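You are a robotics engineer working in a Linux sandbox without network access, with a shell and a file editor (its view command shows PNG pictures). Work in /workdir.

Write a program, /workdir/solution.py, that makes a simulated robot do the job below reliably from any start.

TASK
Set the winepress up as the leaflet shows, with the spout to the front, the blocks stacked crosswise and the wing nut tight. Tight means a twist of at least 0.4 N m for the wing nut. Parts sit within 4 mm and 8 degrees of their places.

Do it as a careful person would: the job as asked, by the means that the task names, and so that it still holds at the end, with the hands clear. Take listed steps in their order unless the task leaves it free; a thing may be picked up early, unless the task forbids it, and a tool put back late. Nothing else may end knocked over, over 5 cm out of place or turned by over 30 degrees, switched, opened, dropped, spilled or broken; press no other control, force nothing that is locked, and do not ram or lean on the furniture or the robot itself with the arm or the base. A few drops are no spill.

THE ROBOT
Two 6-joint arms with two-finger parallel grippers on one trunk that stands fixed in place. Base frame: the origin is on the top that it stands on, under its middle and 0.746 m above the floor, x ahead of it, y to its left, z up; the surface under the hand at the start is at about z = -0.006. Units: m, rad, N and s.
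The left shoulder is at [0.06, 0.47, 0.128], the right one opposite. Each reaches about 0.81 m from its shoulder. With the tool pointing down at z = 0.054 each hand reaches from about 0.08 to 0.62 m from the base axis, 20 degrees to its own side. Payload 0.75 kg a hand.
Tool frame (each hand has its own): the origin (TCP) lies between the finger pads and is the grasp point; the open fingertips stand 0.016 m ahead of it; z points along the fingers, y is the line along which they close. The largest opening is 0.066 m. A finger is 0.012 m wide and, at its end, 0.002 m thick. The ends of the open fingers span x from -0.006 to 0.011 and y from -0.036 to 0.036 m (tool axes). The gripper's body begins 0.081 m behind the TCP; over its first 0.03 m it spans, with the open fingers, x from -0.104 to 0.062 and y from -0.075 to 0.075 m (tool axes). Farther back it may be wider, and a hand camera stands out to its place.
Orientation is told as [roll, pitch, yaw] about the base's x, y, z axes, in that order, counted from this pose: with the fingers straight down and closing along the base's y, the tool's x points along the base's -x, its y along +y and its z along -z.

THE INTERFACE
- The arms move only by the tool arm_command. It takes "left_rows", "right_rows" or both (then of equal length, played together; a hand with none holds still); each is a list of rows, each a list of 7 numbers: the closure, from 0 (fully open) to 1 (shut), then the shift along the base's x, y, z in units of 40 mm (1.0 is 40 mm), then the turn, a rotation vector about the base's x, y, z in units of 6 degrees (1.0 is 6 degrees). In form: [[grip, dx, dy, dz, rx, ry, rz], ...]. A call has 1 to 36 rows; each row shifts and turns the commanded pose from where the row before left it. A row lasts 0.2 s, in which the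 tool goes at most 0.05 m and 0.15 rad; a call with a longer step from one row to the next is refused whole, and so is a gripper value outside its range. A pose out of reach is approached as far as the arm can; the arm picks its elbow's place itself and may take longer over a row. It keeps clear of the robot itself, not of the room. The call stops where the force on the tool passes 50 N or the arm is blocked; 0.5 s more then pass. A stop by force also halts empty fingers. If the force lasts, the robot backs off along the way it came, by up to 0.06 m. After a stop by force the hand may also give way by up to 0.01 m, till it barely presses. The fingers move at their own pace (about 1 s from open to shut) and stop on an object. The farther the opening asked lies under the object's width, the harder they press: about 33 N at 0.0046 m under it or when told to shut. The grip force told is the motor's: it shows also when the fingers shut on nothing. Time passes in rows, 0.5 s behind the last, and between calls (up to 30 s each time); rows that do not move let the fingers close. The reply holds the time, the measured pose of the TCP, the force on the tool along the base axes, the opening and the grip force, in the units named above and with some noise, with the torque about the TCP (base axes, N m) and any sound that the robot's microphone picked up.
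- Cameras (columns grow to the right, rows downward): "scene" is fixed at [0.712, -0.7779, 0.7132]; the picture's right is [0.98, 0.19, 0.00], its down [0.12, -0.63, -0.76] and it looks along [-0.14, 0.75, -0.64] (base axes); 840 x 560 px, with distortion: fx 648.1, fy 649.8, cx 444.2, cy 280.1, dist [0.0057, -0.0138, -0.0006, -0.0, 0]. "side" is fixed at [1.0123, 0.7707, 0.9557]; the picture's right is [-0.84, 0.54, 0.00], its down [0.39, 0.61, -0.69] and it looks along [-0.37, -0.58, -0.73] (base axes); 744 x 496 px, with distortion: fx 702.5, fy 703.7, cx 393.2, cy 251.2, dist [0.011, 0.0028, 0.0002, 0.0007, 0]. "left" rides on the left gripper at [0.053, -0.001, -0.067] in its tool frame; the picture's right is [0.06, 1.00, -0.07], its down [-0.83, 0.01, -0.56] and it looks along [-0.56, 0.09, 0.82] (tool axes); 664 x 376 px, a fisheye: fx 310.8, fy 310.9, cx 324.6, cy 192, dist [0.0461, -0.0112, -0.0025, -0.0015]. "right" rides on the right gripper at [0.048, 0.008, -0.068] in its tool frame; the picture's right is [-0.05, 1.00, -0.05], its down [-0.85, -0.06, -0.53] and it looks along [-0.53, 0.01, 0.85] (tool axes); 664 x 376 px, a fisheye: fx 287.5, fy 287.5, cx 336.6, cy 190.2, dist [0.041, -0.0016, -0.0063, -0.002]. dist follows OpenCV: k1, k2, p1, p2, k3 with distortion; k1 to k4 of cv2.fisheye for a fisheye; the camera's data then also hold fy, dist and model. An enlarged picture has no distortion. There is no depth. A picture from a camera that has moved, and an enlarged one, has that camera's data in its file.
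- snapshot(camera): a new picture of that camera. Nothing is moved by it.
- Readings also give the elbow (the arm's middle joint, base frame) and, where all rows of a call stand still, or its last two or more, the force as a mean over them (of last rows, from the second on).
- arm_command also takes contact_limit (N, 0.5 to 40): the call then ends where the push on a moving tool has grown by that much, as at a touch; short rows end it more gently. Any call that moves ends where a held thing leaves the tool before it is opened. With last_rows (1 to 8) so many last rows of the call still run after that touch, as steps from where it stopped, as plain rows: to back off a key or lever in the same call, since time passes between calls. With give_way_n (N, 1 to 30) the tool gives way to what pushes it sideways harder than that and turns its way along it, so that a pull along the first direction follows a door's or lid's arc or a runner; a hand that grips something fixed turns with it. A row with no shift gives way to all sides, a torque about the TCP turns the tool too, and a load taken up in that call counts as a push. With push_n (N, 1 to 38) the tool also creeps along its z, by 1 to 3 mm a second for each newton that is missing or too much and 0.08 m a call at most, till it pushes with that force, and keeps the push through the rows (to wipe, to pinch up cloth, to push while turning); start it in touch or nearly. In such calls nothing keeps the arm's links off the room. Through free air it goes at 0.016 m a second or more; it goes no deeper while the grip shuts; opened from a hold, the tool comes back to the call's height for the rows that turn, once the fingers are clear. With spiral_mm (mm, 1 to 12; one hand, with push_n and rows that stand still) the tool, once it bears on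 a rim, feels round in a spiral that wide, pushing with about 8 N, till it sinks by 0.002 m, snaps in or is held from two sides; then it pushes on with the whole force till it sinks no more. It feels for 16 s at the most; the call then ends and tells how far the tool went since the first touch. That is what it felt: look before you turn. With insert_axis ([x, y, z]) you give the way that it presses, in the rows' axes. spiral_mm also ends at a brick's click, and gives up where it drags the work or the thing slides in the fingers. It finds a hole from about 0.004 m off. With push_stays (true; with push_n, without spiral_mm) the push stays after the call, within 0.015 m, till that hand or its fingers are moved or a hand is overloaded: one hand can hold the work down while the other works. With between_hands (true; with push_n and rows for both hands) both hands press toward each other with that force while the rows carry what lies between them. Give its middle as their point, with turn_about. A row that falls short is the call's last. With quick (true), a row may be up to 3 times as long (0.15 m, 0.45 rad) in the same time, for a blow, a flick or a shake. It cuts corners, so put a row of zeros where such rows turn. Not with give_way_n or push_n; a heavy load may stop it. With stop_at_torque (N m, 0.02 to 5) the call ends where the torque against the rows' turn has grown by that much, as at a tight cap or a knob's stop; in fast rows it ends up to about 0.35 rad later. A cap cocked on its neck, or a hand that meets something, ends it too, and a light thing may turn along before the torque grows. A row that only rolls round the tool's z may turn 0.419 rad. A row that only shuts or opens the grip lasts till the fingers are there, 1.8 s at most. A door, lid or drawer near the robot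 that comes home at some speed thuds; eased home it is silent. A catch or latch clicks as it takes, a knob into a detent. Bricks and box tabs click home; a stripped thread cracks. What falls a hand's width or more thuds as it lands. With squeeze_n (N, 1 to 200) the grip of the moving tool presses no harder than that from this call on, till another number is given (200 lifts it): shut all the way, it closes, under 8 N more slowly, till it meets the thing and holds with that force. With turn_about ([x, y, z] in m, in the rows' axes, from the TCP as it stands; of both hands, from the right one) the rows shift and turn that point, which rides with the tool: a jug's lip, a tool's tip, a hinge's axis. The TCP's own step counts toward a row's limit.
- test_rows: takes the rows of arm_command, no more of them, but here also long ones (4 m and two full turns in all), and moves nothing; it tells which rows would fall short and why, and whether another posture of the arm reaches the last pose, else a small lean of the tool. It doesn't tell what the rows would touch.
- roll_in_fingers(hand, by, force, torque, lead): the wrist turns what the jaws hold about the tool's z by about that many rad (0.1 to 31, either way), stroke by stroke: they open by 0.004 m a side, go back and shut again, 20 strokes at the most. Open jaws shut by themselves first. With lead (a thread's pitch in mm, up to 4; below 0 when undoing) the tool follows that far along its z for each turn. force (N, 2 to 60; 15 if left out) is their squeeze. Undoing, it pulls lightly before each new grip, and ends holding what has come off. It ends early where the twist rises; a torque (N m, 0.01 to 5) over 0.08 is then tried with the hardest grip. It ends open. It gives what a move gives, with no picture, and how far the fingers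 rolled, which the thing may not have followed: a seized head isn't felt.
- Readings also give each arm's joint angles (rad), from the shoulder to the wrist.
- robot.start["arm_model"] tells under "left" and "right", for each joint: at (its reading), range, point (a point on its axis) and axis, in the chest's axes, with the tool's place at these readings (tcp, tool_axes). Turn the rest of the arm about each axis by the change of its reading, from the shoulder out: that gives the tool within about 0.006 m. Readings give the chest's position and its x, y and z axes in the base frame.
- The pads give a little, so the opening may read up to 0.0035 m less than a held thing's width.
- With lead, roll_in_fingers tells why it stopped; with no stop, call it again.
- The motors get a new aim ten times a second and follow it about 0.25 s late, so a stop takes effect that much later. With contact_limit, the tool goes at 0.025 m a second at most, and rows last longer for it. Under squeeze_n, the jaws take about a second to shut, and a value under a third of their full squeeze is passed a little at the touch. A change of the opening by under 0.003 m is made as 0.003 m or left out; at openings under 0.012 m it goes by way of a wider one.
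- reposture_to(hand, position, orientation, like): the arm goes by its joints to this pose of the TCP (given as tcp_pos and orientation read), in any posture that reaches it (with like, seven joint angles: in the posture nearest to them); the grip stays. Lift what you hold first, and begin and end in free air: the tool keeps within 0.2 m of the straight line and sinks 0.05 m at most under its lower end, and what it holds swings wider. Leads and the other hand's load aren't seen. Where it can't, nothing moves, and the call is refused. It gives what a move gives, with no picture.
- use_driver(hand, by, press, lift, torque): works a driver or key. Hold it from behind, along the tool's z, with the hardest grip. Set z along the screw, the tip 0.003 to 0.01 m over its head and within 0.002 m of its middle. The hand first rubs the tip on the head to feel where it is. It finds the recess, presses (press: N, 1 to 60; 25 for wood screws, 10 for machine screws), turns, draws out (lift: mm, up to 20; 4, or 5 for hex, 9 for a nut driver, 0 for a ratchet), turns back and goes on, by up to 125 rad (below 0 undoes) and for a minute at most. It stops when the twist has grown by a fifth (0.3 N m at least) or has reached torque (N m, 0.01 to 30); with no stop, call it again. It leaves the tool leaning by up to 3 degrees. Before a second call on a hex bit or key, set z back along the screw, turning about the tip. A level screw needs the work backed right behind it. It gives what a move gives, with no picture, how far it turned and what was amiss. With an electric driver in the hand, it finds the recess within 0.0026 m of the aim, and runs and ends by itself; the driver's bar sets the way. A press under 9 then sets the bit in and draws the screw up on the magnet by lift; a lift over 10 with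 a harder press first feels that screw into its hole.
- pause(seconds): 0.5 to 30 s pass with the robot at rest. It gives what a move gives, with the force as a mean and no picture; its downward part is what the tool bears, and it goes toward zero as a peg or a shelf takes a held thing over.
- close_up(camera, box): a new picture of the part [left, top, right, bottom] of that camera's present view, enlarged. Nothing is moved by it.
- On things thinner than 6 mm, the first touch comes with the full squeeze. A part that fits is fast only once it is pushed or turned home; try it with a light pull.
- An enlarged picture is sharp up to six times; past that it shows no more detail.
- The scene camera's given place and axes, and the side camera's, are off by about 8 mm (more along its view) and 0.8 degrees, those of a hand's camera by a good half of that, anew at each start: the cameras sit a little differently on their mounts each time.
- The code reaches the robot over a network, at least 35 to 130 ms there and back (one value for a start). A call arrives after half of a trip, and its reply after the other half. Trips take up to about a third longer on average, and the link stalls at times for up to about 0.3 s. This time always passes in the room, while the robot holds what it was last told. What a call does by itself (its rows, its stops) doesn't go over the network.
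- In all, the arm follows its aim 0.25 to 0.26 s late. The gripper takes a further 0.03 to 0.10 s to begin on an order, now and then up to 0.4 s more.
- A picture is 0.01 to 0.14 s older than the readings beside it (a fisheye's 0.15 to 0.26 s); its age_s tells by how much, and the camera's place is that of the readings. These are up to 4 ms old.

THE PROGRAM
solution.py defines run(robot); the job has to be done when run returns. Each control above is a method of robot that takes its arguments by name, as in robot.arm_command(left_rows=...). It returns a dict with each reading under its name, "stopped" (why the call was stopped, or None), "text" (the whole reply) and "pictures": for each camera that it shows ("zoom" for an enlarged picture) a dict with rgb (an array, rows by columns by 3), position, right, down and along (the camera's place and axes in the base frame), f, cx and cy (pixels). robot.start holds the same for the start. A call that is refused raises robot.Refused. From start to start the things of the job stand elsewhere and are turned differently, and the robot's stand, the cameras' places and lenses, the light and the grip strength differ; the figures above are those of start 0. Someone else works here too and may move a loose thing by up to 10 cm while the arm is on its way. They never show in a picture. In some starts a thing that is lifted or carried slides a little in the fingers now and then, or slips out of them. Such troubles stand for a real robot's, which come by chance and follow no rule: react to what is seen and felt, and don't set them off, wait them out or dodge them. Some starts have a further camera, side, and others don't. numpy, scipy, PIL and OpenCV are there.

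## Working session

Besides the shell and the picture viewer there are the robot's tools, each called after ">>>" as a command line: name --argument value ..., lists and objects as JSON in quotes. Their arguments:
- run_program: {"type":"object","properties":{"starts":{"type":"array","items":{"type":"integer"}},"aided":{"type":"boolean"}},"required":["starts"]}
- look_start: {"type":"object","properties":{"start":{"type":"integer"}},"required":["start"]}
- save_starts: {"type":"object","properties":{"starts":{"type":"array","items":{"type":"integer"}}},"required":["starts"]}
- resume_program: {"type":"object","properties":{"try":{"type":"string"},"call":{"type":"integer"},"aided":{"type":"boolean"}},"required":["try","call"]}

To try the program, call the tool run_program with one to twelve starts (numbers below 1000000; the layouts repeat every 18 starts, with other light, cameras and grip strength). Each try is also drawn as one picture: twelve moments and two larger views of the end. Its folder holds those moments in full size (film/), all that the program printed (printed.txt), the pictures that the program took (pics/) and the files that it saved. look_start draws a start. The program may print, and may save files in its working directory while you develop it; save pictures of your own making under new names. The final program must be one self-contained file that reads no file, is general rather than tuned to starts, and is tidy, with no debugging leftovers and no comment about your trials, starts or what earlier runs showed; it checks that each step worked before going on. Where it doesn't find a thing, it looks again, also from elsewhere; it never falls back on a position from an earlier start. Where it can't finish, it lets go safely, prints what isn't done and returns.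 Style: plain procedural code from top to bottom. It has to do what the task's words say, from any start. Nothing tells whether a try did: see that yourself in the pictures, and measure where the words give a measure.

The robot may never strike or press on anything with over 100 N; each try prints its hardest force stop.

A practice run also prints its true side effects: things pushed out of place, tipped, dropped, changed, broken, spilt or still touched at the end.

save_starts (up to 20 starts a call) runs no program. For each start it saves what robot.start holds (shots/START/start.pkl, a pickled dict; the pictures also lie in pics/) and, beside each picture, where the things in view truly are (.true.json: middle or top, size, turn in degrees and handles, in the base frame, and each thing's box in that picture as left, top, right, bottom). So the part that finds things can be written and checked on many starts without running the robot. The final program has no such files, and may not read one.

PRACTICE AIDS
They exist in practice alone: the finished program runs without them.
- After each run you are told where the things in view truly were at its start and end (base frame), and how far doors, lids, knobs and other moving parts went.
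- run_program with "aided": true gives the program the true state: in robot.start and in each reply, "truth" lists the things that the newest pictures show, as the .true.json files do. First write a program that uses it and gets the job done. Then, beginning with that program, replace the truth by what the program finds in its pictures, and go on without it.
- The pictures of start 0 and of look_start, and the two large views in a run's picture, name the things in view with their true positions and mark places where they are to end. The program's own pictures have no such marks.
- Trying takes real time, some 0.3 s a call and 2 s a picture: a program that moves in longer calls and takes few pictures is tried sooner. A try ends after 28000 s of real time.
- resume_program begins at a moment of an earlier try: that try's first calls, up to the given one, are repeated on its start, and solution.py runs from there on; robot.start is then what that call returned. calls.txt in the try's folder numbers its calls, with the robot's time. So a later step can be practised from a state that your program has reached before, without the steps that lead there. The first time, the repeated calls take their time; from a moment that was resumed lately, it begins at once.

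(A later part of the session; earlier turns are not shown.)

```bash
cd /workdir && python3 - <<'E'
import re
p='src/e_motion.py'; s=open(p).read()
s=s.replace('''    last, torque = read_joints(hand), motor_torques(hand)
    aims, lead''','''    last, torque = read_joints(hand), motor_torques(hand)
    surprise = torque - (state["aim"].get(hand, last) - last) * STIFFNESS
    torque = torque - 0.65 * np.clip(surprise, -TORQUE_NOISE, TORQUE_NOISE)
    aims, lead''')
s=s.replace('''    poses = links(hand, np.array(aims))[2]
    send(hand, [difference(b, a) for a, b in zip(poses, poses[1:])])''','''    state["aim"][hand] = aims[-1]
    poses = links(hand, np.array(aims + aims[-1:] * 2))[2]
    send(hand, [difference(b, a) for a, b in zip(poses, poses[1:])])''')
s=s.replace('''PAD = np''','''TORQUE_NOISE = np.array([0.8, 0.8, 0.5, 0.1, 0.1, 0.1])
PAD = np''')
s=s.replace('''def meets_other_arm(hand, joints):
    (mine, my_radii), (its, its_radii) = body(hand, joints, FULL_OPENING), body(other(hand), read_joints(other(hand)), FULL_OPENING)
    return (norm(mine[:, :, None] - its) < my_radii[:, None] + its_radii + 0.03).any()''','''def arms_apart(hand, joints, other_joints):
    """The least distance between one arm in any of these postures and the other arm."""
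    (mine, my_radii), (its, its_radii) = body(hand, joints, FULL_OPENING), body(other(hand), other_joints, FULL_OPENING)
    return np.nanmin(norm(mine[:, :, None] - its) - my_radii[:, None] - its_radii)''')
s=s.replace("1000 * meets_other_arm(hand, path[::3])","1000 * (arms_apart(hand, path[::3], read_joints(other(hand))) < 0.025)")
open(p,'w').write(s)
p='src/b_shapes.py'; s=open(p).read()
s=s.replace('''belief={}, holder={}, stack''','''belief={}, holder={}, aim={}, stack''')
open(p,'w').write(s)
E
cat > src/g_skills.py <<'E'
# ---------------------------------------------------------------- watching

def learn(view):
    """Fits the fingers with what they hold and the things that lie about. Gives how well each one matches."""
    groups = [fingers(hand) + known([held(hand)]) for hand in sorted(HANDS, key=lambda hand: hand != view["camera"])]
    groups.insert(int(view["camera"] in HANDS), [name for name in known(THINGS[2:]) if not carrier(name)])
    return {name: match for group in groups for name, match in fit(view, group).items()}


def look(camera, centre=None, radius=None):
    view = picture(camera, centre, radius)
    return learn(view) if view else {}


def middle_of(name):
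    return apply(place(name), skin(name).mean(0))


def sees(name, hand, *further):
    """Looks with a hand's camera, and closely with further ones. Tells whether any shows the thing where it is believed."""
    matches = [look(hand)] + [look(camera, middle_of(name), 0.12) for camera in further]
    return max(match.get(name, 0) for match in matches) >= GOOD_MATCH


def stand_by(hand, busy_poses):
    """Parks a hand where its camera watches the stand, out of the way of these poses of the other hand."""
    centre, busy = place("stand")[:3, 3], joints_for(other(hand), np.array(busy_poses))
    for distance, tilt in ((0.22, 32), (0.28, 35), (0.34, 35), (0.40, 20)):
        pose = frame(centre + 0.29 * Z) @ about(Z, bearing(hand, centre)) @ frame(-distance * X) @ pointing(0, tilt * DEG)
        if arms_apart(other(hand), busy, joints_for(hand, pose)) > 0.07:
            break
    open_to(hand, FULL_OPENING)
    if norm(difference(pose, tool(hand))) > 0.04:
        travel(hand, pose)
        look(hand)


# ---------------------------------------------------------------- handling a part

def holds(hand, name):
    gap = reading(hand, "finger_gap")
    return gap > 0.0008 and abs(gap + 0.0015 - WIDTH[kind(name)] * scale()) < 0.004


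def check_hold(hand, *cameras):
    """Makes sure that the part is still in the fingers, and looks how it sits there."""
    name = held(hand)
    if not holds(hand, name):
        raise Trouble(f"the {kind(name)} has slipped out of the fingers")
    for spread in (1, 4):
        loosen([name], spread * np.array([0.0007] * 3 + [0.02] * 3), apply(tool(hand), PAD))
        if sees(name, hand, *cameras):
            return
    raise Trouble(f"the {kind(name)} does not show in the fingers")


def pick(name, hand, grip):
    """Takes a part with this grip and lifts it."""
    planned = place(name)
    start = backed_off(planned @ grip)
    roomy = crowding(hand, joints_for(hand, start)[None], FULL_OPENING, obstacles(), 2.0)[0] < 0.3
    open_to(hand, FULL_OPENING if roomy else opening_for(name))
    travel(hand, start)
    loosen([name], 0.001 * SLID)
    if not (sees(name, hand) or sees(name, hand, "scene")):
        raise Trouble(f"the {kind(name)} is not where it was")
    open_to(hand, opening_for(name))
    settle(hand, raised(place(name) @ grip, 0.016) @ frame(-0.01 * Z), 0.002, 0.004)
    settle(hand, place(name) @ grip, 0.0015)
    open_to(hand, 0)
    if not holds(hand, name):
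        raise Trouble(f"the fingers did not close on the {kind(name)}")
    hand_over(name, hand)
    loosen([name], [0.0015] * 3 + [0.03, 0.03, 0.06], apply(tool(hand), PAD))
    glide(hand, raised(tool(hand), 0.025), 0.006)
    check_hold(hand)


def holding(hand, pose):
    """The tool's pose that gives the held part this pose."""
    return pose @ inverse(state["belief"][held(hand)])


def let_go(hand):
    """Opens the fingers just enough and draws them away."""
    name = held(hand)
    hand_over(name, None)
    open_to(hand, opening_for(name))
    glide(hand, backed_off(tool(hand)))
    loosen([name], [0.0015] * 3 + [0.04] * 3)


def put_down(hand, pose):
    name = held(hand)
    travel(hand, holding(hand, raised(pose, 0.02)))
    check_hold(hand, "scene")
    settle(hand, holding(hand, raised(pose, 0.006)), 0.003, 0.002)
    glide(hand, holding(hand, raised(pose, -0.001)), 0.003)
    let_go(hand)
    rest_on(name, "board", 0)
    sees(name, hand, "scene")


def on_stand(goal, height=0.0):
    """A goal in the base frame."""
    return raised(place("stand") @ goal, height)


def line_up(hand, goal, height):
    """Brings the held part over its goal, looking and correcting in turn."""
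    for _ in range(4):
        settle(hand, holding(hand, on_stand(goal, height)))
        check_hold(hand, other(hand), "scene")
        miss = difference(on_stand(goal, height), place(held(hand)))
        if norm(miss[:2]) < 0.0013 and norm(miss[3:]) < 0.03:
            return


def sinks(hand, goal, height):
    """Lowers the held part to a height over its goal, circling a little if it catches. Tells whether it got there."""
    name, target = held(hand), holding(hand, on_stand(goal, height))
    glide(hand, target, 0.005)
    for radius in (0.0, 0.002, 0.0035):
        if place(name)[2, 3] < on_stand(goal, height)[2, 3] + 0.0035:
            return True
        circle = swept((radius, 0), np.linspace(0, 2 * np.pi, 9 if radius else 1))
        drive(hand, joints_for(hand, frame(np.vstack([circle, np.zeros(3)])) @ target))
    return place(name)[2, 3] < on_stand(goal, height)[2, 3] + 0.0035


def put_on(hand, goal):
    """Sets the held part on the press."""
    name = held(hand)
    hover = hover_height(name, goal)
    beside = {"moon": frame(0.012 * X), "block": frame(0.008 * unit(-inverse(goal)[:3, 3] * Y))}.get(kind(name), frame())
    travel(hand, holding(hand, on_stand(goal @ beside, hover + 0.01)))
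    check_hold(hand, other(hand), "scene")
    if kind(name) == "moon":
        stages = [(goal @ frame(-0.001 * X), hover), (goal @ frame(-0.001 * X), 0.012), (goal @ frame(0.0005 * X), 0.003)]
    elif kind(name) == "block":
        stages = [(goal, 0.008), (goal, 0.002)]
    else:
        stages = [(goal, hover)] + [(goal, height) for height in np.linspace(hover - 0.015, 0.003, int(hover / 0.04) + 1)]
    for _ in range(3):
        line_up(hand, *stages[0])
        if all(sinks(hand, *stage) and not check_hold(hand, other(hand)) for stage in stages[1:]):
            break
        glide(hand, holding(hand, on_stand(*stages[0])), 0.006)
    else:
        raise Trouble(f"the {kind(name)} does not go down to its place")
    glide(hand, holding(hand, on_stand(stages[-1][0], -0.001)), 0.003)
    loosen(state["stack"], 0.0005 * SLID)
    let_go(hand)


def sits(name, goal):
    """Whether a part is believed to sit well within the bounds of its goal."""
    centre = frame(skin(name).mean(0))
    miss = difference(place(name) @ centre, on_stand(goal) @ centre)
    turned = 0 if kind(name) in ("plate", "nut") else abs(miss[5])
    return norm(miss[:2]) < 0.003 and abs(miss[2]) < 0.003 and norm(miss[3:5]) < 4 * DEG and turned < 5.5 * DEG


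def fill(step):
    """Brings parts to all places of a step."""
    slots, what = places(step), "block" if step in ("lower", "upper") else step
    for _ in range(8 * len(slots)):
        names = [name for name in PARTS if kind(name) == what and name not in state["stack"]]
        hand, grip, pose, goal, name = best_plan(names, sum(slots, []))
        stand_by(other(hand), [raised(end @ grip, height) for end in (place(name), pose) for height in (0, 0.1, 0.2)])
        pick(name, hand, grip)
        if goal is None:
            put_down(hand, pose)
            continue
        put_on(hand, inverse(place("stand")) @ pose)
        if sees(name, hand, other(hand), "scene") and sits(name, goal):
            state["stack"].append(name)
            slots = [slot for slot in slots if not any(goal is alike for alike in slot)]
        if not slots:
            return
    raise Trouble(f"the {what} does not come to sit in its place")


E
cat > src/z_run.py <<'E'
# ---------------------------------------------------------------- the job

def overview(hand, across):
    return frame((0.39, np.sign(SHOULDER[hand][1]) * across, 0.27)) @ pointing(0, -3 * DEG)


def run(robot):
    begin(robot)
    survey()
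    for step in SEAT:
        fill(step)
E
python3 - <<'E'
p='/workdir/src/c_vision.py'; s=open(p).read()
s=s.replace("def fit(view, names, good=0.5):","def fit(view, names, good=GOOD_MATCH):").replace('''fitting the belief to a picture
''','''fitting the belief to a picture

GOOD_MATCH = 0.5

''')
open(p,'w').write(s)
E
cat > dev/hooks.py <<'E'
import pickle,time,traceback,os
LOGF=open('log.txt','w'); COUNT=[0]; CALLS=[0]; TRUTH=[None]; T0=time.time()
np.set_printoptions(precision=1,suppress=True,linewidth=220)
def log(*a): print(f"c{CALLS[0]} t{state['reply']['time']:.0f}",*a,file=LOGF,flush=True)
def mm(d): return np.r_[d[:3]*1e3,d[3:]/DEG]
def dump(name,**more):
    s={k:v for k,v in state.items() if k not in('robot','lenses','reply','views')}; s['reply']={k:v for k,v in state['reply'].items() if k not in('pictures','truth')}
    pickle.dump(dict(state=s,truth=TRUTH[0],**more),open(name+'.pkl','wb'))
class Spy:
    def __init__(s,r): s.r=r; s.start=r.start; TRUTH[0]=r.start.get('truth')
    def __getattr__(s,n):
        def call(**kw):
            r=getattr(s.r,n)(**kw); CALLS[0]+=1
            if n in('snapshot','close_up'): TRUTH[0]=r.get('truth')
            for k in r:
                if 'sound' in k or 'heard' in k: log('SOUND',r[k])
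            if r['stopped']: log('STOPPED',r['stopped'])
            return r
        return call
def wrap(name,after=None,before=None):
    f=globals()[name]
    def g(*a,**k):
        if before: before(*a,**k)
        r=f(*a,**k)
        if after: after(r,*a,**k)
        return r
    globals()[name]=g
def _pic(v,*a,**k):
    if v: n=f"p{CALLS[0]:04d}"; cv2.imwrite(n+'.png',v['rgb'][...,::-1]); dump(n,view={k:x for k,x in v.items() if k not in('rgb','colours','across','down','directions')})
wrap('picture',_pic)
def versus(name):
    if not TRUTH[0] or not any(t['name']=='winepress stand' for t in TRUTH[0]): return ''
    T=true_poses(TRUTH[0],S0[0])[0]; c=[k for k in T if kind(k)==kind(name)]
    if not c: return ''
    rel=inverse(place('stand'))@place(name); back=inverse(T['stand'][0]); mid=np.array([v[1] for v in TRUE.values() if v[0]==kind(name)][0])*S0[0]/1e3
    k=min(c,key=lambda k:norm(apply(back@T[k][0],mid)-apply(rel,mid))); t=back@T[k][0]
    return f"| {name} true {apply(t,mid)*1e3-t[:3,:3]@mid*1e3} y{heading(t)/DEG:.0f} t{T[k][1]} err {(apply(rel,mid)-apply(t,mid))*1e3} y{wrapped(heading(rel)-heading(t),np.pi)/DEG:.0f} t{np.arccos(min(rel[2,2],1))/DEG:.0f}"
FOCUS=['stand']; S0=[1]
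wrap('learn',lambda m,v:log('  look',v['camera'],' '.join(f"{k.replace('finger','f').replace(' ','')[:6]}:{x*100:.0f}" for k,x in m.items()),versus(FOCUS[0]) if len(known(['stand',FOCUS[0]]))==2 else ''))
wrap('glide',lambda r,h,p,*a:log('  glide',h,mm(difference(tool(h),p))))
wrap('travel',lambda r,h,p:log('  travel',h,mm(difference(tool(h),p))))
wrap('open_to',lambda r,h,o:o==0 and log('  shut',h,reading(h,'finger_gap')))
def _pick(n,h,g): FOCUS[0]=n; log('PICK',n,h,'at',place(n)[:3,3]*1e3,'grip',apply(g,PAD)*1e3,'tilt %.0f'%(np.arccos(-g[2,2])/DEG),'wall %.0f'%(time.time()-T0))
wrap('pick',before=_pick)
for _n in ('put_on','put_down','let_go','line_up'): wrap(_n,before=lambda *a,_n=_n:log(' '+_n))
wrap('sinks',lambda r,h,g,z:log(' sinks',r,'%.1f'%(z*1e3)))
wrap('sits',lambda r,n,g:log('SITS',r,n,mm(difference(place(n),on_stand(g))),versus(n)))
wrap('fill',before=lambda s:(log('STEP',s),dump('step_'+s,call=CALLS[0])))
_run=run
def run(robot):
    pickle.dump({k:v for k,v in robot.start.items()},open('start.pkl','wb'))
    if robot.start.get('truth') and any(t['name']=='winepress stand' for t in robot.start['truth']): S0[0]=true_poses(robot.start['truth'])[1]
    try: _run(Spy(robot))
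    except Exception as e: log('FAILED',traceback.format_exc()); print('FAILED',repr(e))
    log('END wall %.0f'%(time.time()-T0)); dump('end',call=CALLS[0])
E
cat > dev/cheat.py <<'E'
def survey():
    T={}; seen=list(TRUTH[0])
    for hand in HANDS: fit(prepared(state['lenses'][hand],hand),fingers(hand))
    T,s=true_poses(seen)
    for k in ('board','leaflet','stand'): assume(k,T[k][0],[.006]*3+[.001,.001,.02])
    b=[t for t in seen if t['name']=='winepress work board'][0]['size']; state['belief']['size'][1:3]=b[0]/.81,b[1]/.308
    views=[]
    for hand in HANDS:
        for across in (.17,.4):
            travel(hand,overview(hand,across)); views.append((picture(hand),state['reply'])); seen+=[t for t in TRUTH[0] if not any(norm(np.subtract(t['centre'],u['centre']))<.004 for u in seen)]
    v=picture('scene'); seen+=[t for t in TRUTH[0] if not any(norm(np.subtract(t['centre'],u['centre']))<.004 for u in seen)]
    T,s=true_poses(seen); state['belief']['size'][0]=s
    for k in THINGS[2:]:
        p,t=T[k]; assume(k,p,[.003]*3+[.15 if t else .01]*2+[.03])
        if not t and abs(p[2,3]-T['board'][0][2,3])<.004: rest_on(k,'board',0)
    learn(v)
    for hand in HANDS: look(hand)
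    for y in (-.3,0,.3): look('scene',np.array([.5,y,.02]),.2)
E
python3 build.py dev/tools.py dev/cheat.py dev/hooks.py && python3 -c "
import os; os.chdir('/tmp'); exec(open('/workdir/solution.py').read())"
```

```text
(no output)
```

>>> run_program --starts '[18,3]' --aided true

```text
start 18: the program ran to its end; ended at 97 s after 70 calls; force stops 1, the hardest at 50 N; side effects: cider basket is still touched; picture: runs/011_start18/film.png
truly, at the start (base frame, m): winepress stand middle [0.538, -0.009, 0.104], turned 5.0 degrees; juice pan middle [0.444, -0.222, 0.018], turned 35.0 degrees; pulp basket middle [0.449, 0.2, 0.04], turned -92.0 degrees; half moon board middle [0.401, -0.367, 0.019], turned 171.0 degrees; half moon board middle [0.49, -0.36, 0.019], turned 34.0 degrees; press block middle [0.582, 0.139, 0.014], turned 179.0 degrees; press block middle [0.57, 0.207, 0.014], turned -11.0 degrees; press block middle [0.596, 0.249, 0.014], turned -4.0 degrees; press block middle [0.591, 0.343, 0.014], turned 160.0 degrees; pressure plate middle [0.563, 0.424, 0.012], turned 142.0 degrees; wing nut middle [0.608, -0.147, 0.021], turned -43.0 degrees; yellow t-shirt middle [0.456, 0.736, 0.026], its own corners (two of the hem, then the upper outer ends) [[0.535, 0.738, -0.005], [0.462, 0.732, -0.005], [0.41, 0.836, -0.005], [0.508, 0.657, -0.005]], the middle of its top edge [0.373, 0.761, -0.001], 21% lying open; winepress leaflet middle [0.221, 0.088, 0.126], turned 84.0 degrees; winepress work board middle [0.508, -0.005, -0.001], turned 88.0 degrees
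truly, at the end (base frame, m): winepress stand middle [0.539, -0.009, 0.104], turned 6.0 degrees; juice pan middle [0.542, -0.037, 0.05], turned 4.0 degrees; pulp basket middle [0.545, -0.023, 0.203], turned -176.0 degrees; half moon board middle [0.401, -0.367, 0.019], turned 171.0 degrees; half moon board middle [0.49, -0.36, 0.019], turned 34.0 degrees; press block middle [0.582, 0.139, 0.014], turned 179.0 degrees; press block middle [0.57, 0.207, 0.014], turned -11.0 degrees; press block middle [0.596, 0.25, 0.014], turned -4.0 degrees; press block middle [0.591, 0.343, 0.014], turned 160.0 degrees; pressure plate middle [0.563, 0.424, 0.012], turned 142.0 degrees; wing nut middle [0.608, -0.147, 0.021], turned -43.0 degrees; winepress work board middle [0.508, -0.005, -0.001], turned 88.0 degrees; winepress leaflet middle [0.221, 0.088, 0.126], turned 84.0 degrees
FAILED Trouble('the left arm stopped: stopped in row 4 (left hand): the force on the tool passed its limit at 50 N (the readings are from after the stop); the commanded pose is now the measured one')

start 3: the program ran to its end; ended at 23 s after 20 calls; force stops 0; side effects: none; picture: runs/011_start3/film.png
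truly, at the start (base frame, m): winepress stand middle [0.456, -0.024, 0.11], turned -3.0 degrees; juice pan middle [0.397, -0.271, 0.017], turned 124.0 degrees; pulp basket middle [0.433, 0.183, 0.04], turned -66.0 degrees; half moon board middle [0.317, -0.407, 0.017], turned -37.0 degrees; half moon board middle [0.555, -0.423, 0.017], turned -141.0 degrees; press block middle [0.544, 0.118, 0.013], turned 0.0 degrees; press block middle [0.554, 0.16, 0.013], turned 1.0 degrees; press block middle [0.545, 0.2, 0.013], turned -2.0 degrees; press block middle [0.549, 0.31, 0.013], turned -138.0 degrees; pressure plate middle [0.375, 0.388, 0.008], turned -144.0 degrees; wing nut middle [0.562, -0.216, 0.019], turned -34.0 degrees; winepress leaflet middle [0.171, -0.053, 0.123], turned 87.0 degrees; winepress work board middle [0.463, -0.048, -0.003], turned 88.0 degrees
truly, at the end (base frame, m): winepress stand middle [0.456, -0.024, 0.11], turned -3.0 degrees; juice pan middle [0.397, -0.271, 0.017], turned 124.0 degrees; pulp basket middle [0.433, 0.183, 0.04], turned -66.0 degrees; half moon board middle [0.317, -0.407, 0.017], turned -37.0 degrees; half moon board middle [0.555, -0.423, 0.017], turned -141.0 degrees; press block middle [0.544, 0.118, 0.013], turned 0.0 degrees; press block middle [0.554, 0.16, 0.013], turned 1.0 degrees; press block middle [0.545, 0.2, 0.013], turned -2.0 degrees; press block middle [0.549, 0.31, 0.013], turned -138.0 degrees; pressure plate middle [0.375, 0.388, 0.008], turned -144.0 degrees; wing nut middle [0.562, -0.216, 0.019], turned -34.0 degrees; winepress work board middle [0.463, -0.048, -0.003], turned 88.0 degrees; winepress leaflet middle [0.171, -0.053, 0.123], turned 87.0 degrees
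FAILED Trouble('the pan is not where it was')
```

```bash
cd /workdir && cut -c1-210 runs/011_start18/log.txt | head -80; head -12 runs/011_start3/log.txt | cut -c1-230; grep -A5 PICK runs/011_start3/log.txt | cut -c1-230
```

```text
c1 t6   travel left [ 0.1 -1.1 -4.1  1.4  0.4 -0.2]
c3 t9   travel left [-0.2 -0.5  3.8 -0.1 -0.1  0.3]
c5 t11   travel right [ 1.2  0.8 -1.5  0.3  0.1 -0.1]
c7 t14   travel right [ 0.5  0.3  3.5  0.5  0.  -0.1]
c9 t14   look scene stand:68 pan:52 basket:62 moon1:58 moon2:66 block1:76 block2:71 block3:70 block4:71 plate:67 nut:65 f-righ:72 | stand true [0. 0. 0.] y0 t0 err [ 0. -0.  0.] y0 t0
c10 t14   look left f-left:78 f+left:84 stand:59 basket:62 block1:53 block3:60 block4:72 plate:64 | stand true [0. 0. 0.] y0 t0 err [ 0. -0.  0.] y0 t0
c11 t14   look right f-righ:86 f+righ:84 stand:67 pan:38 moon1:58 moon2:72 | stand true [0. 0. 0.] y0 t0 err [-0.  0.  0.] y0 t0
c12 t14   look scene stand:54 pan:47 moon1:67 moon2:71 nut:78 | stand true [0. 0. 0.] y0 t0 err [-0. -0.  0.] y0 t0
c13 t14   look scene stand:52 pan:43 basket:72 moon1:66 moon2:74 block1:85 block2:83 block3:77 nut:78 | stand true [0. 0. 0.] y0 t0 err [-0.  0. -0.] y0 t0
c14 t14   look scene stand:55 basket:73 block1:85 block2:82 block3:84 block4:84 plate:70 f+left:85 | stand true [0. 0. 0.] y0 t0 err [ 0. -0. -0.] y0 t0
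c14 t14 STEP pan
c15 t20   travel left [ 0.2 -1.4 -5.2  0.4  0.5 -0.2]
c16 t20   look left f-left:76 f+left:72 stand:57 pan:51 moon1:54 moon2:53 block1:51 block2:44 block3:45 nut:52 | stand true [0. 0. 0.] y0 t0 err [ 0. -0.  0.] y0 t0
c16 t20 PICK pan right at [ 437.3 -212.8    5. ] grip [-66.6  17.9  12.8] tilt 45 wall 28
c17 t25   travel right [-2.  -4.  -1.3  0.3  1.8  0.4]
c18 t25   look right f-righ:78 f+righ:77 stand:49 pan:68 basket:52 f-left:46 f+left:72 | pan true [-118.2 -176.9    0.5] y30 t0 err [-1.6 -1.3  0.2] y-0 t0
c20 t30   glide right [-0.2 -1.8 -1.4 -0.1  0.3 -0. ]
c21 t31   glide right [-0.9  0.1 -1.   0.1  0.3  0.2]
c22 t33   shut right 0.0021
c23 t35   glide right [ 1.2 -0.3 -1.2 -0.5 -0.4 -0.1]
c24 t35   look right f-righ:67 f+righ:75 pan:66 | pan true [-116.9 -181.5   22.5] y26 t1 err [-1.  -1.1  0.1] y1 t2
c24 t35  put_on
c25 t42   travel right [ 3.8  0.  -9.8 -1.2  0.5 -0.1]
c26 t42   look right f-righ:74 f+righ:72 pan:64 basket:70 block2:70 plate:52 | pan true [-30.6 -22.2 192.5] y-0 t2 err [36.4 21.8  9.3] y-0 t2
c27 t42   look left f-left:49 f+left:83 stand:4 nut:53 f-righ:69 f+righ:75 pan:46 | pan true [-30.6 -22.2 192.5] y-0 t2 err [37.4 21.8 10. ] y-0 t2
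c28 t42   look scene stand:14 moon1:62 moon2:64 nut:74 f-righ:80 f+righ:82 pan:52 | pan true [-30.6 -22.2 192.5] y-0 t2 err [36.6 24.5  9.9] y-0 t3
c28 t42  line_up
c29 t44   glide right [ 1.7  1.7  4.   0.3 -0.6 -0.5]
c30 t45   glide right [ 0.2 -0.6  1.1 -0.1 -0.1  0.1]
c31 t45   look right f-righ:75 f+righ:75 pan:67 basket:68 block2:70 plate:50 | pan true [  1.2  -0.5 202.5] y-1 t1 err [-0.2  0.   2.1] y1 t0
c32 t45   look left f-left:48 f+left:83 stand:80 nut:66 f-righ:72 f+righ:76 pan:38 | pan true [  1.2  -0.5 202.5] y-1 t1 err [-0.5 -0.3  1.5] y1 t0
c33 t45   look scene stand:57 moon1:63 moon2:64 nut:74 f-righ:80 f+righ:81 pan:50 | pan true [  1.2  -0.5 202.5] y-1 t1 err [-0.3  0.7  1.2] y1 t0
c34 t48   glide right [-0.8 -1.2 -3.2 -0.2  0.2  0. ]
c34 t48  sinks True 153.8
c35 t48   look right f-righ:74 f+righ:72 pan:65 basket:64 block2:66 plate:52 | pan true [  0.3  -1.4 182.5] y-2 t1 err [-0.5 -0.   2.4] y2 t0
c36 t48   look left f-left:47 f+left:83 stand:75 nut:68 f-righ:73 f+righ:83 pan:46 | pan true [  0.3  -1.4 182.5] y-2 t1 err [-0.5 -0.   2.2] y2 t0
c37 t51   glide right [-1.6 -1.3 -0.3 -0.2  0.1  0.2]
c37 t51  sinks True 116.1
c38 t51   look right f-righ:73 f+righ:73 pan:65 basket:57 | pan true [ -0.9  -1.3 148.5] y-1 t1 err [-0.1  0.3  1.4] y1 t0
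c39 t51   look left f+left:80 stand:53 nut:60 f-righ:72 f+righ:81 pan:42 | pan true [ -0.9  -1.3 148.5] y-1 t1 err [ 0.  -0.1  1.7] y1 t0
c40 t55   glide right [-1.  -0.5 -0.6  0.2 -0.   0. ]
c40 t55  sinks True 78.4
c41 t55   look right f-righ:73 f+righ:72 pan:67 basket:45 | pan true [  0.2  -0.4 110.5] y-1 t1 err [-0.4  0.4  1.5] y1 t0
c42 t55   look left stand:37 f-righ:79 f+righ:82 pan:44 | pan true [  0.2  -0.4 110.5] y-1 t1 err [-0.4  0.1  1.6] y1 t0
c43 t58   glide right [-2.1 -1.   1.1  0.4 -0.5  0.4]
c43 t58  sinks True 40.7
c44 t58   look right f-righ:73 f+righ:74 pan:68 basket:55 | pan true [-0.8 -0.3 74.5] y-1 t2 err [-0.4  0.2  2.4] y1 t1
c45 t58   look left stand:34 f-righ:81 f+righ:67 pan:40 | pan true [-0.8 -0.3 74.5] y-1 t2 err [-0.3 -0.2  2.4] y1 t1
c46 t62   glide right [-1.1 -0.6 -0.2  0.  -0.3  0.3]
c46 t62  sinks True 3.0
c47 t62   look right f-righ:71 f+righ:73 pan:66 plate:32 | pan true [ 0.3  0.6 35.5] y-1 t1 err [-0.5 -0.4  1.9] y1 t0
c48 t62   look left stand:53 nut:65 f-righ:82 f+righ:64 pan:41 | pan true [ 0.3  0.6 35.5] y-1 t1 err [-0.8 -0.8  1.9] y1 t0
c49 t64   glide right [-0.4 -0.1  1.5  0.2  0.2 -0.2]
c49 t64  let_go
c51 t67   glide right [ 1.8  1.9  3.5  0.1 -0.4 -0.1]
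c52 t67   look right f-righ:75 f+righ:76 stand:50 pan:69 basket:58 block1:75 block2:66 block4:44 plate:62 | pan true [ 0.5  0.6 32.5] y-2 t0 err [ 0.5 -1.2  1.8] y2 t1
c53 t67   look left stand:60 pan:42 nut:63 f-righ:79 f+righ:85 | pan true [ 0.5  0.6 32.5] y-2 t0 err [ 0.3 -1.4  1.7] y1 t1
c54 t67   look scene stand:58 pan:45 block1:77 nut:73 f-righ:85 f+righ:86 | pan true [ 0.5  0.6 32.5] y-2 t0 err [ 0.1 -0.9  1.7] y2 t1
c54 t67 SITS True pan [ 0.2 -0.1  0.6  0.9  0.3 -0.5] | pan true [ 0.5  0.6 32.5] y-2 t0 err [ 0.1 -0.9  1.7] y2 t1
c54 t67 STEP basket
c56 t74   travel right [ 0.9  1.3  7.5 -0.1 -1.1  0.2]
c57 t74   look right f-righ:67 f+righ:81 stand:55 pan:52 basket:58 block1:77 block2:72 block3:66 nut:68 | pan true [ 0.5  0.6 32.5] y-2 t0 err [-0.  -0.9  1.8] y1 t1
c57 t74 PICK basket left at [449.  199.7   5.3] grip [-33.5 -33.5  61.8] tilt 52 wall 136
c58 t79   travel left [-1.1  0.7  0.5  1.7 -0.1 -0.3]
c59 t79   look left f-left:75 f+left:86 basket:58 block1:52 plate:64 | basket true [-67.7 234.    0.9] y-98 t0 err [-1.1 -0.8  1.1] y0 t0
c61 t83   glide left [-1.9 -0.4 -2.9  0.3  0.3 -0.2]
c62 t84   glide left [ 0.4  0.5 -0.4  0.1 -0.2 -0.2]
c63 t86   shut left 0.0055
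c64 t88   glide left [-2.1 -0.7 -3.6 -0.2  1.1  0.1]
c65 t88   look left f-left:58 f+left:74 basket:71 plate:69 | basket true [-73.9 231.6  19.9] y-105 t2 err [1.8 1.5 2. ] y7 t2
c65 t88  put_on
c66 t95   travel left [ 1.6  6.  -6.8  0.7  3.4  0.1]
c67 t95   look left f-left:67 f+left:75 basket:65 | basket true [ -0.8   8.7 205.9] y174 t3 err [ 0.7 -2.2  1.8] y6 t3
c68 t95   look right f+righ:82 stand:71 pan:50 block1:78 block2:82 block3:70 f-left:79 basket:57 | basket true [ -0.8   8.7 205.9] y174 t3 err [-2.1  0.3  3. ] y1 t3
c69 t95   look scene stand:71 pan:73 moon1:66 moon2:65 f-left:75 f+left:66 basket:63 | basket true [ -0.8   8.7 205.9] y174 t3 err [-0.7  0.5  2.2] y0 t3
c69 t95  line_up
c70 t95 STOPPED stopped in row 4 (left hand): the force on the tool passed its limit at 50 N (the readings are from after the stop); the commanded pose is now the measured one
c70 t97 FAILED Traceback (most recent call last):
  File "solution.py", line 1319, in run
    try: _run(Spy(robot))
c1 t2   travel left [ 1.1 -2.  -2.4  0.1  0.3  0.4]
c3 t5   travel left [ 0.9  0.9  3.  -0.6  0.4 -0.3]
c5 t7   travel right [ 1.1 -0.1 -1.7 -0.2  0.2 -0.1]
c7 t10   travel right [-0.7 -1.1  4.   0.8 -0.2 -0. ]
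c9 t10   look scene stand:70 pan:56 basket:63 moon1:64 moon2:64 block1:80 block2:75 block3:58 block4:29 plate:63 nut:64 f-left:74 f+left:74 | stand true [0. 0. 0.] y-0 t0 err [-0. -0.  0.] y0 t0
c10 t10   look left f-left:80 f+left:82 stand:67 pan:41 basket:65 block1:46 block3:47 block4:71 plate:67 | stand true [0. 0. 0.] y-0 t0 err [-0.  0.  0.] y0 t0
c11 t10   look right f-righ:84 f+righ:82 stand:68 pan:56 moon1:78 moon2:74 block1:80 block2:58 | stand true [0. 0. 0.] y-0 t0 err [ 0. -0.  0.] y0 t0
c12 t10   look scene stand:46 pan:49 moon1:69 moon2:63 nut:74 f-righ:79 | stand true [0. 0. 0.] y-0 t0 err [ 0. -0.  0.] y0 t0
c13 t10   look scene stand:56 pan:50 basket:69 block1:84 block2:84 block3:79 block4:78 nut:78 | stand true [0. 0. 0.] y-0 t0 err [0. 0. 0.] y0 t0
c14 t10   look scene stand:72 basket:70 block1:83 block2:84 block3:79 block4:79 plate:72 | stand true [0. 0. 0.] y-0 t0 err [ 0. -0.  0.] y0 t0
c14 t10 STEP pan
c15 t16   travel left [-0.8  1.1 -3.6 -0.1  0.2  0.1]
c16 t16 PICK pan right at [ 386.5 -278.6    2.9] grip [ 37.4 -64.7  13.9] tilt 27 wall 25
c17 t22   travel right [-2.1 -1.6 -4.9 -0.9  2.2  0.2]
c18 t22   look right f-righ:80 f+righ:68 stand:72 pan:37 basket:51 moon1:55 | pan true [ -56.4 -239.6    0. ] y127 t0 err [-1.   1.3  1. ] y0 t0
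c19 t22   look right f-righ:80 f+righ:68 stand:72 pan:35 basket:54 moon1:51 | pan true [ -56.4 -239.6    0. ] y127 t0 err [-1.3  1.4  1.2] y-0 t0
c20 t22   look scene pan:40 moon1:69 nut:74 | pan true [ -56.4 -239.6    0. ] y127 t0 err [-1.3  1.4  1.2] y-0 t0
c20 t22 FAILED Traceback (most recent call last):
```

```bash
cd /workdir && cat >> dev/off.py <<'E'
def restore(run,name):
    d=glob.glob(f'/workdir/runs/{run}')[0]; name=f'p{name:04d}' if isinstance(name,int) else name
    st=pickle.load(open(d+'/start.pkl','rb')); begin(types.SimpleNamespace(start=st)); D=pickle.load(open(f'{d}/{name}.pkl','rb')); state.update(D['state']); state['truth']=D['truth']
    if 'view' in D: return prepared(dict(D['view'],rgb=cv2.imread(f'{d}/{name}.png')[...,::-1].copy()),D['view']['camera'])
E
cat > dev/show.py <<'E'
exec(open('/workdir/dev/off.py').read())
# show.py [raw] [cols=N] run call call ... run call ...
ims=[]; raw=0; cols=2; w=700
for a in sys.argv[1:]:
    if a in('raw','both'): raw=1+(a=='both')
    elif '=' in a: exec(a)
    elif '_' in a: r=a
    else:
        v=restore(r,int(a)); k=max(1,w/v['rgb'].shape[1])
        if raw: ims.append(v['rgb'][...,::-1])
        if raw!=1: print(r,a,v['camera'],fmt(learn(v))); ims.append(overlay(v,k=k))
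sheet(ims,cols,w=w)
E
python3 dev/show.py both 011_start3 18 20 011_start18 32; cat > tmp/t.py <<'E'
exec(open('/workdir/dev/off.py').read())
for n in (69,'end'):
    restore('011_start18',n); q=read_joints('left'); print(q,motor_torques('left'),reading('left','ft_force'),norm(apply(read_pose('left'),-HAND_LENGTH*Z)-SHOULDER['left']),friction('left',q))
E
python3 tmp/t.py
```

```text
011_start3 18 right finger-right:0.80 finger+right:0.68 stand:0.72 pan:0.37 basket:0.51 moon1:0.55
011_start3 20 scene pan:0.40 moon1:0.69 nut:0.74
011_start18 32 left finger-left:0.48 finger+left:0.83 stand:0.80 nut:0.66 finger-right:0.72 finger+right:0.76 pan:0.38
[-0.72  0.85  0.27 -0.01  1.19 -0.07] [0.04 2.12 1.1  0.05 0.35 0.06] [-8.2  7.  -7.8] 0.6050435222653155 (array([-0.4 , -4.75, -2.35, -0.15, -0.51, -0.09]), array([0.4 , 2.86, 1.95, 0.15, 0.51, 0.09]))
[-0.74  0.83  0.44  0.09  1.09 -0.14] [-0.04  1.6  -0.23 -0.09  0.32 -0.03] [-22.6  20.8 -17. ] 0.6014738812091417 (array([-0.4 , -4.85, -2.36, -0.13, -0.5 , -0.09]), array([0.4 , 2.9 , 1.96, 0.13, 0.5 , 0.09]))
```

View /workdir/tmp/a.png

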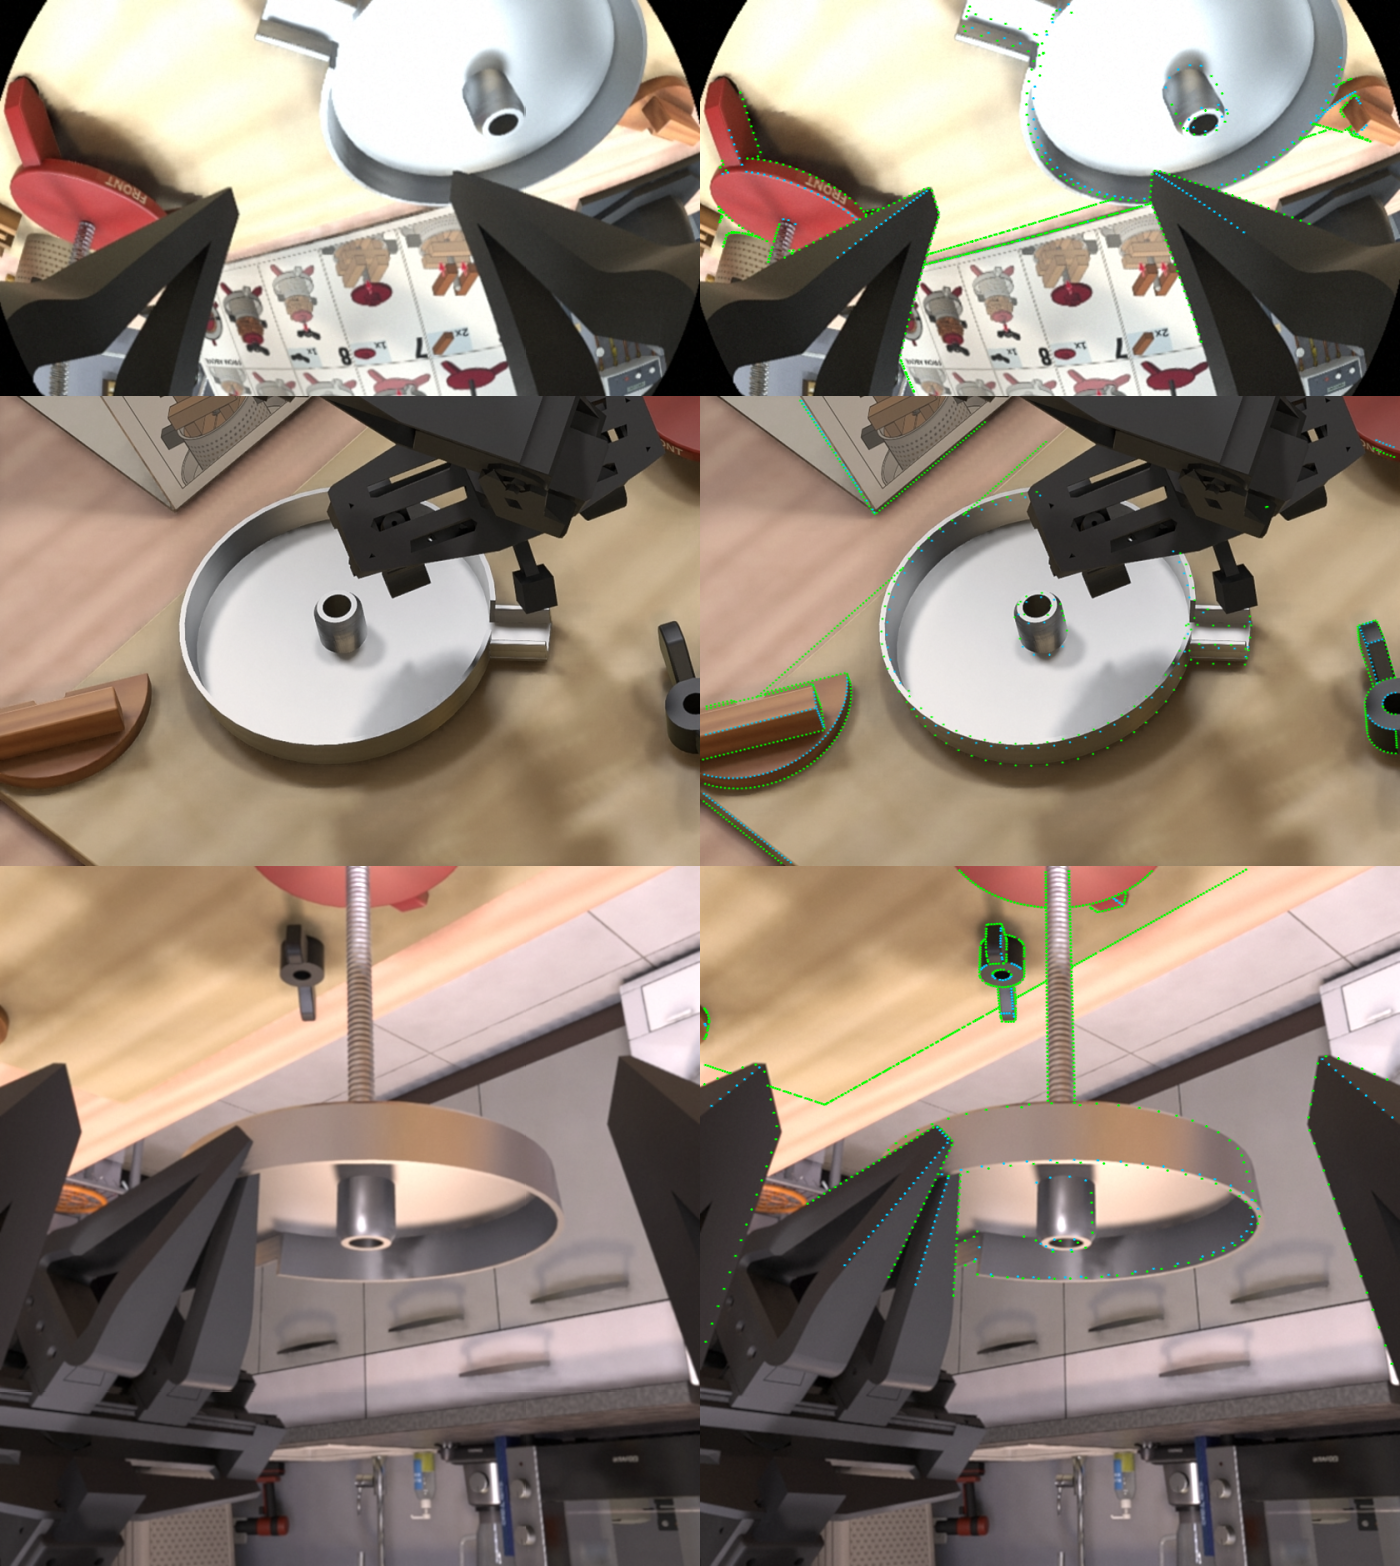

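```bash
cd /workdir && cat > tmp/t.py <<'E'
exec(open('/workdir/dev/off.py').read())
for n in range(18):
    st,T,s=start_of(n); S=T['stand'][0]; B=T['board'][0]
    feet=apply(inverse(B)@S,swept((.095*s,0),np.array([90,210,330])*DEG))
    print(n,'s%.2f'%s,S[:2,3]*1e3,'yaw %.0f'%(heading(S)/DEG),'r',*['%.3f'%norm((S[:3,3]-SHOULDER[h])[:2]) for h in HANDS],'room toward robot %.0f'%(154-feet[:,1].max()*1e3),'pan',(T['pan'][0]-S)[:2,3]*1e3,'basket',(T['basket'][0]-S)[:2,3]*1e3)
E
python3 tmp/t.py; python3 dev/show.py raw cols=3 w=460 011_start18 27 28 69
```

```text
0 s0.93 [539.46 -25.64] yaw 5 r 0.690 0.654 room toward robot 116 pan [-102.37 -186.48] basket [-90.46 225.64]
1 s0.94 [474.89   5.48] yaw 95 r 0.623 0.631 room toward robot 33 pan [   8.82 -165.54] basket [-42.89 193.52]
2 s0.95 [469.09  86.86] yaw 110 r 0.560 0.691 room toward robot 36 pan [ -22.53 -256.73] basket [-45.09 181.14]
3 s1.00 [455.06 -41.93] yaw -3 r 0.647 0.583 room toward robot 63 pan [ -68.81 -236.32] basket [-22.06 224.93]
4 s0.97 [529.53  -9.61] yaw 88 r 0.671 0.658 room toward robot 85 pan [ -69.64 -184.19] basket [-106.53  237.61]
5 s0.97 [454.44   7.61] yaw 92 r 0.608 0.619 room toward robot 31 pan [  -4.39 -208.16] basket [-79.44 224.39]
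6 s0.99 [469.34  37.32] yaw 104 r 0.596 0.652 room toward robot 40 pan [ -34.14 -190.54] basket [-34.34 235.68]
7 s0.97 [523.43 -38.72] yaw 172 r 0.688 0.633 room toward robot 99 pan [ -89.44 -201.18] basket [-118.43  306.72]
8 s0.98 [469.45 -32.55] yaw 98 r 0.648 0.599 room toward robot 44 pan [  14.7  -165.61] basket [-92.45 245.55]
9 s0.97 [467.86 -53.48] yaw 105 r 0.664 0.583 room toward robot 40 pan [   3.9  -190.59] basket [-64.86 211.48]
10 s0.98 [491.53 103.46] yaw 98 r 0.566 0.718 room toward robot 39 pan [  -8.69 -232.24] basket [-101.53  247.54]
11 s0.98 [444.1   22.42] yaw 75 r 0.590 0.625 room toward robot 27 pan [ -62.48 -199.43] basket [-35.1  241.58]
12 s0.96 [537.55 -17.97] yaw -107 r 0.683 0.658 room toward robot 94 pan [-137.13 -332.88] basket [-86.55 189.97]
13 s0.97 [547.63  44.48] yaw -18 r 0.647 0.709 room toward robot 86 pan [ -79.32 -219.09] basket [-71.63 186.52]
14 s0.95 [534.59  16.13] yaw -22 r 0.657 0.679 room toward robot 120 pan [ -69.22 -179.86] basket [-140.59  225.87]
15 s0.97 [494.5   56.22] yaw 94 r 0.600 0.682 room toward robot 42 pan [  -9.15 -187.56] basket [-92.5  195.78]
16 s0.96 [464.94 -95.99] yaw 80 r 0.696 0.551 room toward robot 33 pan [ -18.36 -245.23] basket [-48.94 214.99]
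17 s0.99 [549.3   12.49] yaw -98 r 0.670 0.687 room toward robot 136 pan [ -86.89 -251.13] basket [-99.3  257.51]
```

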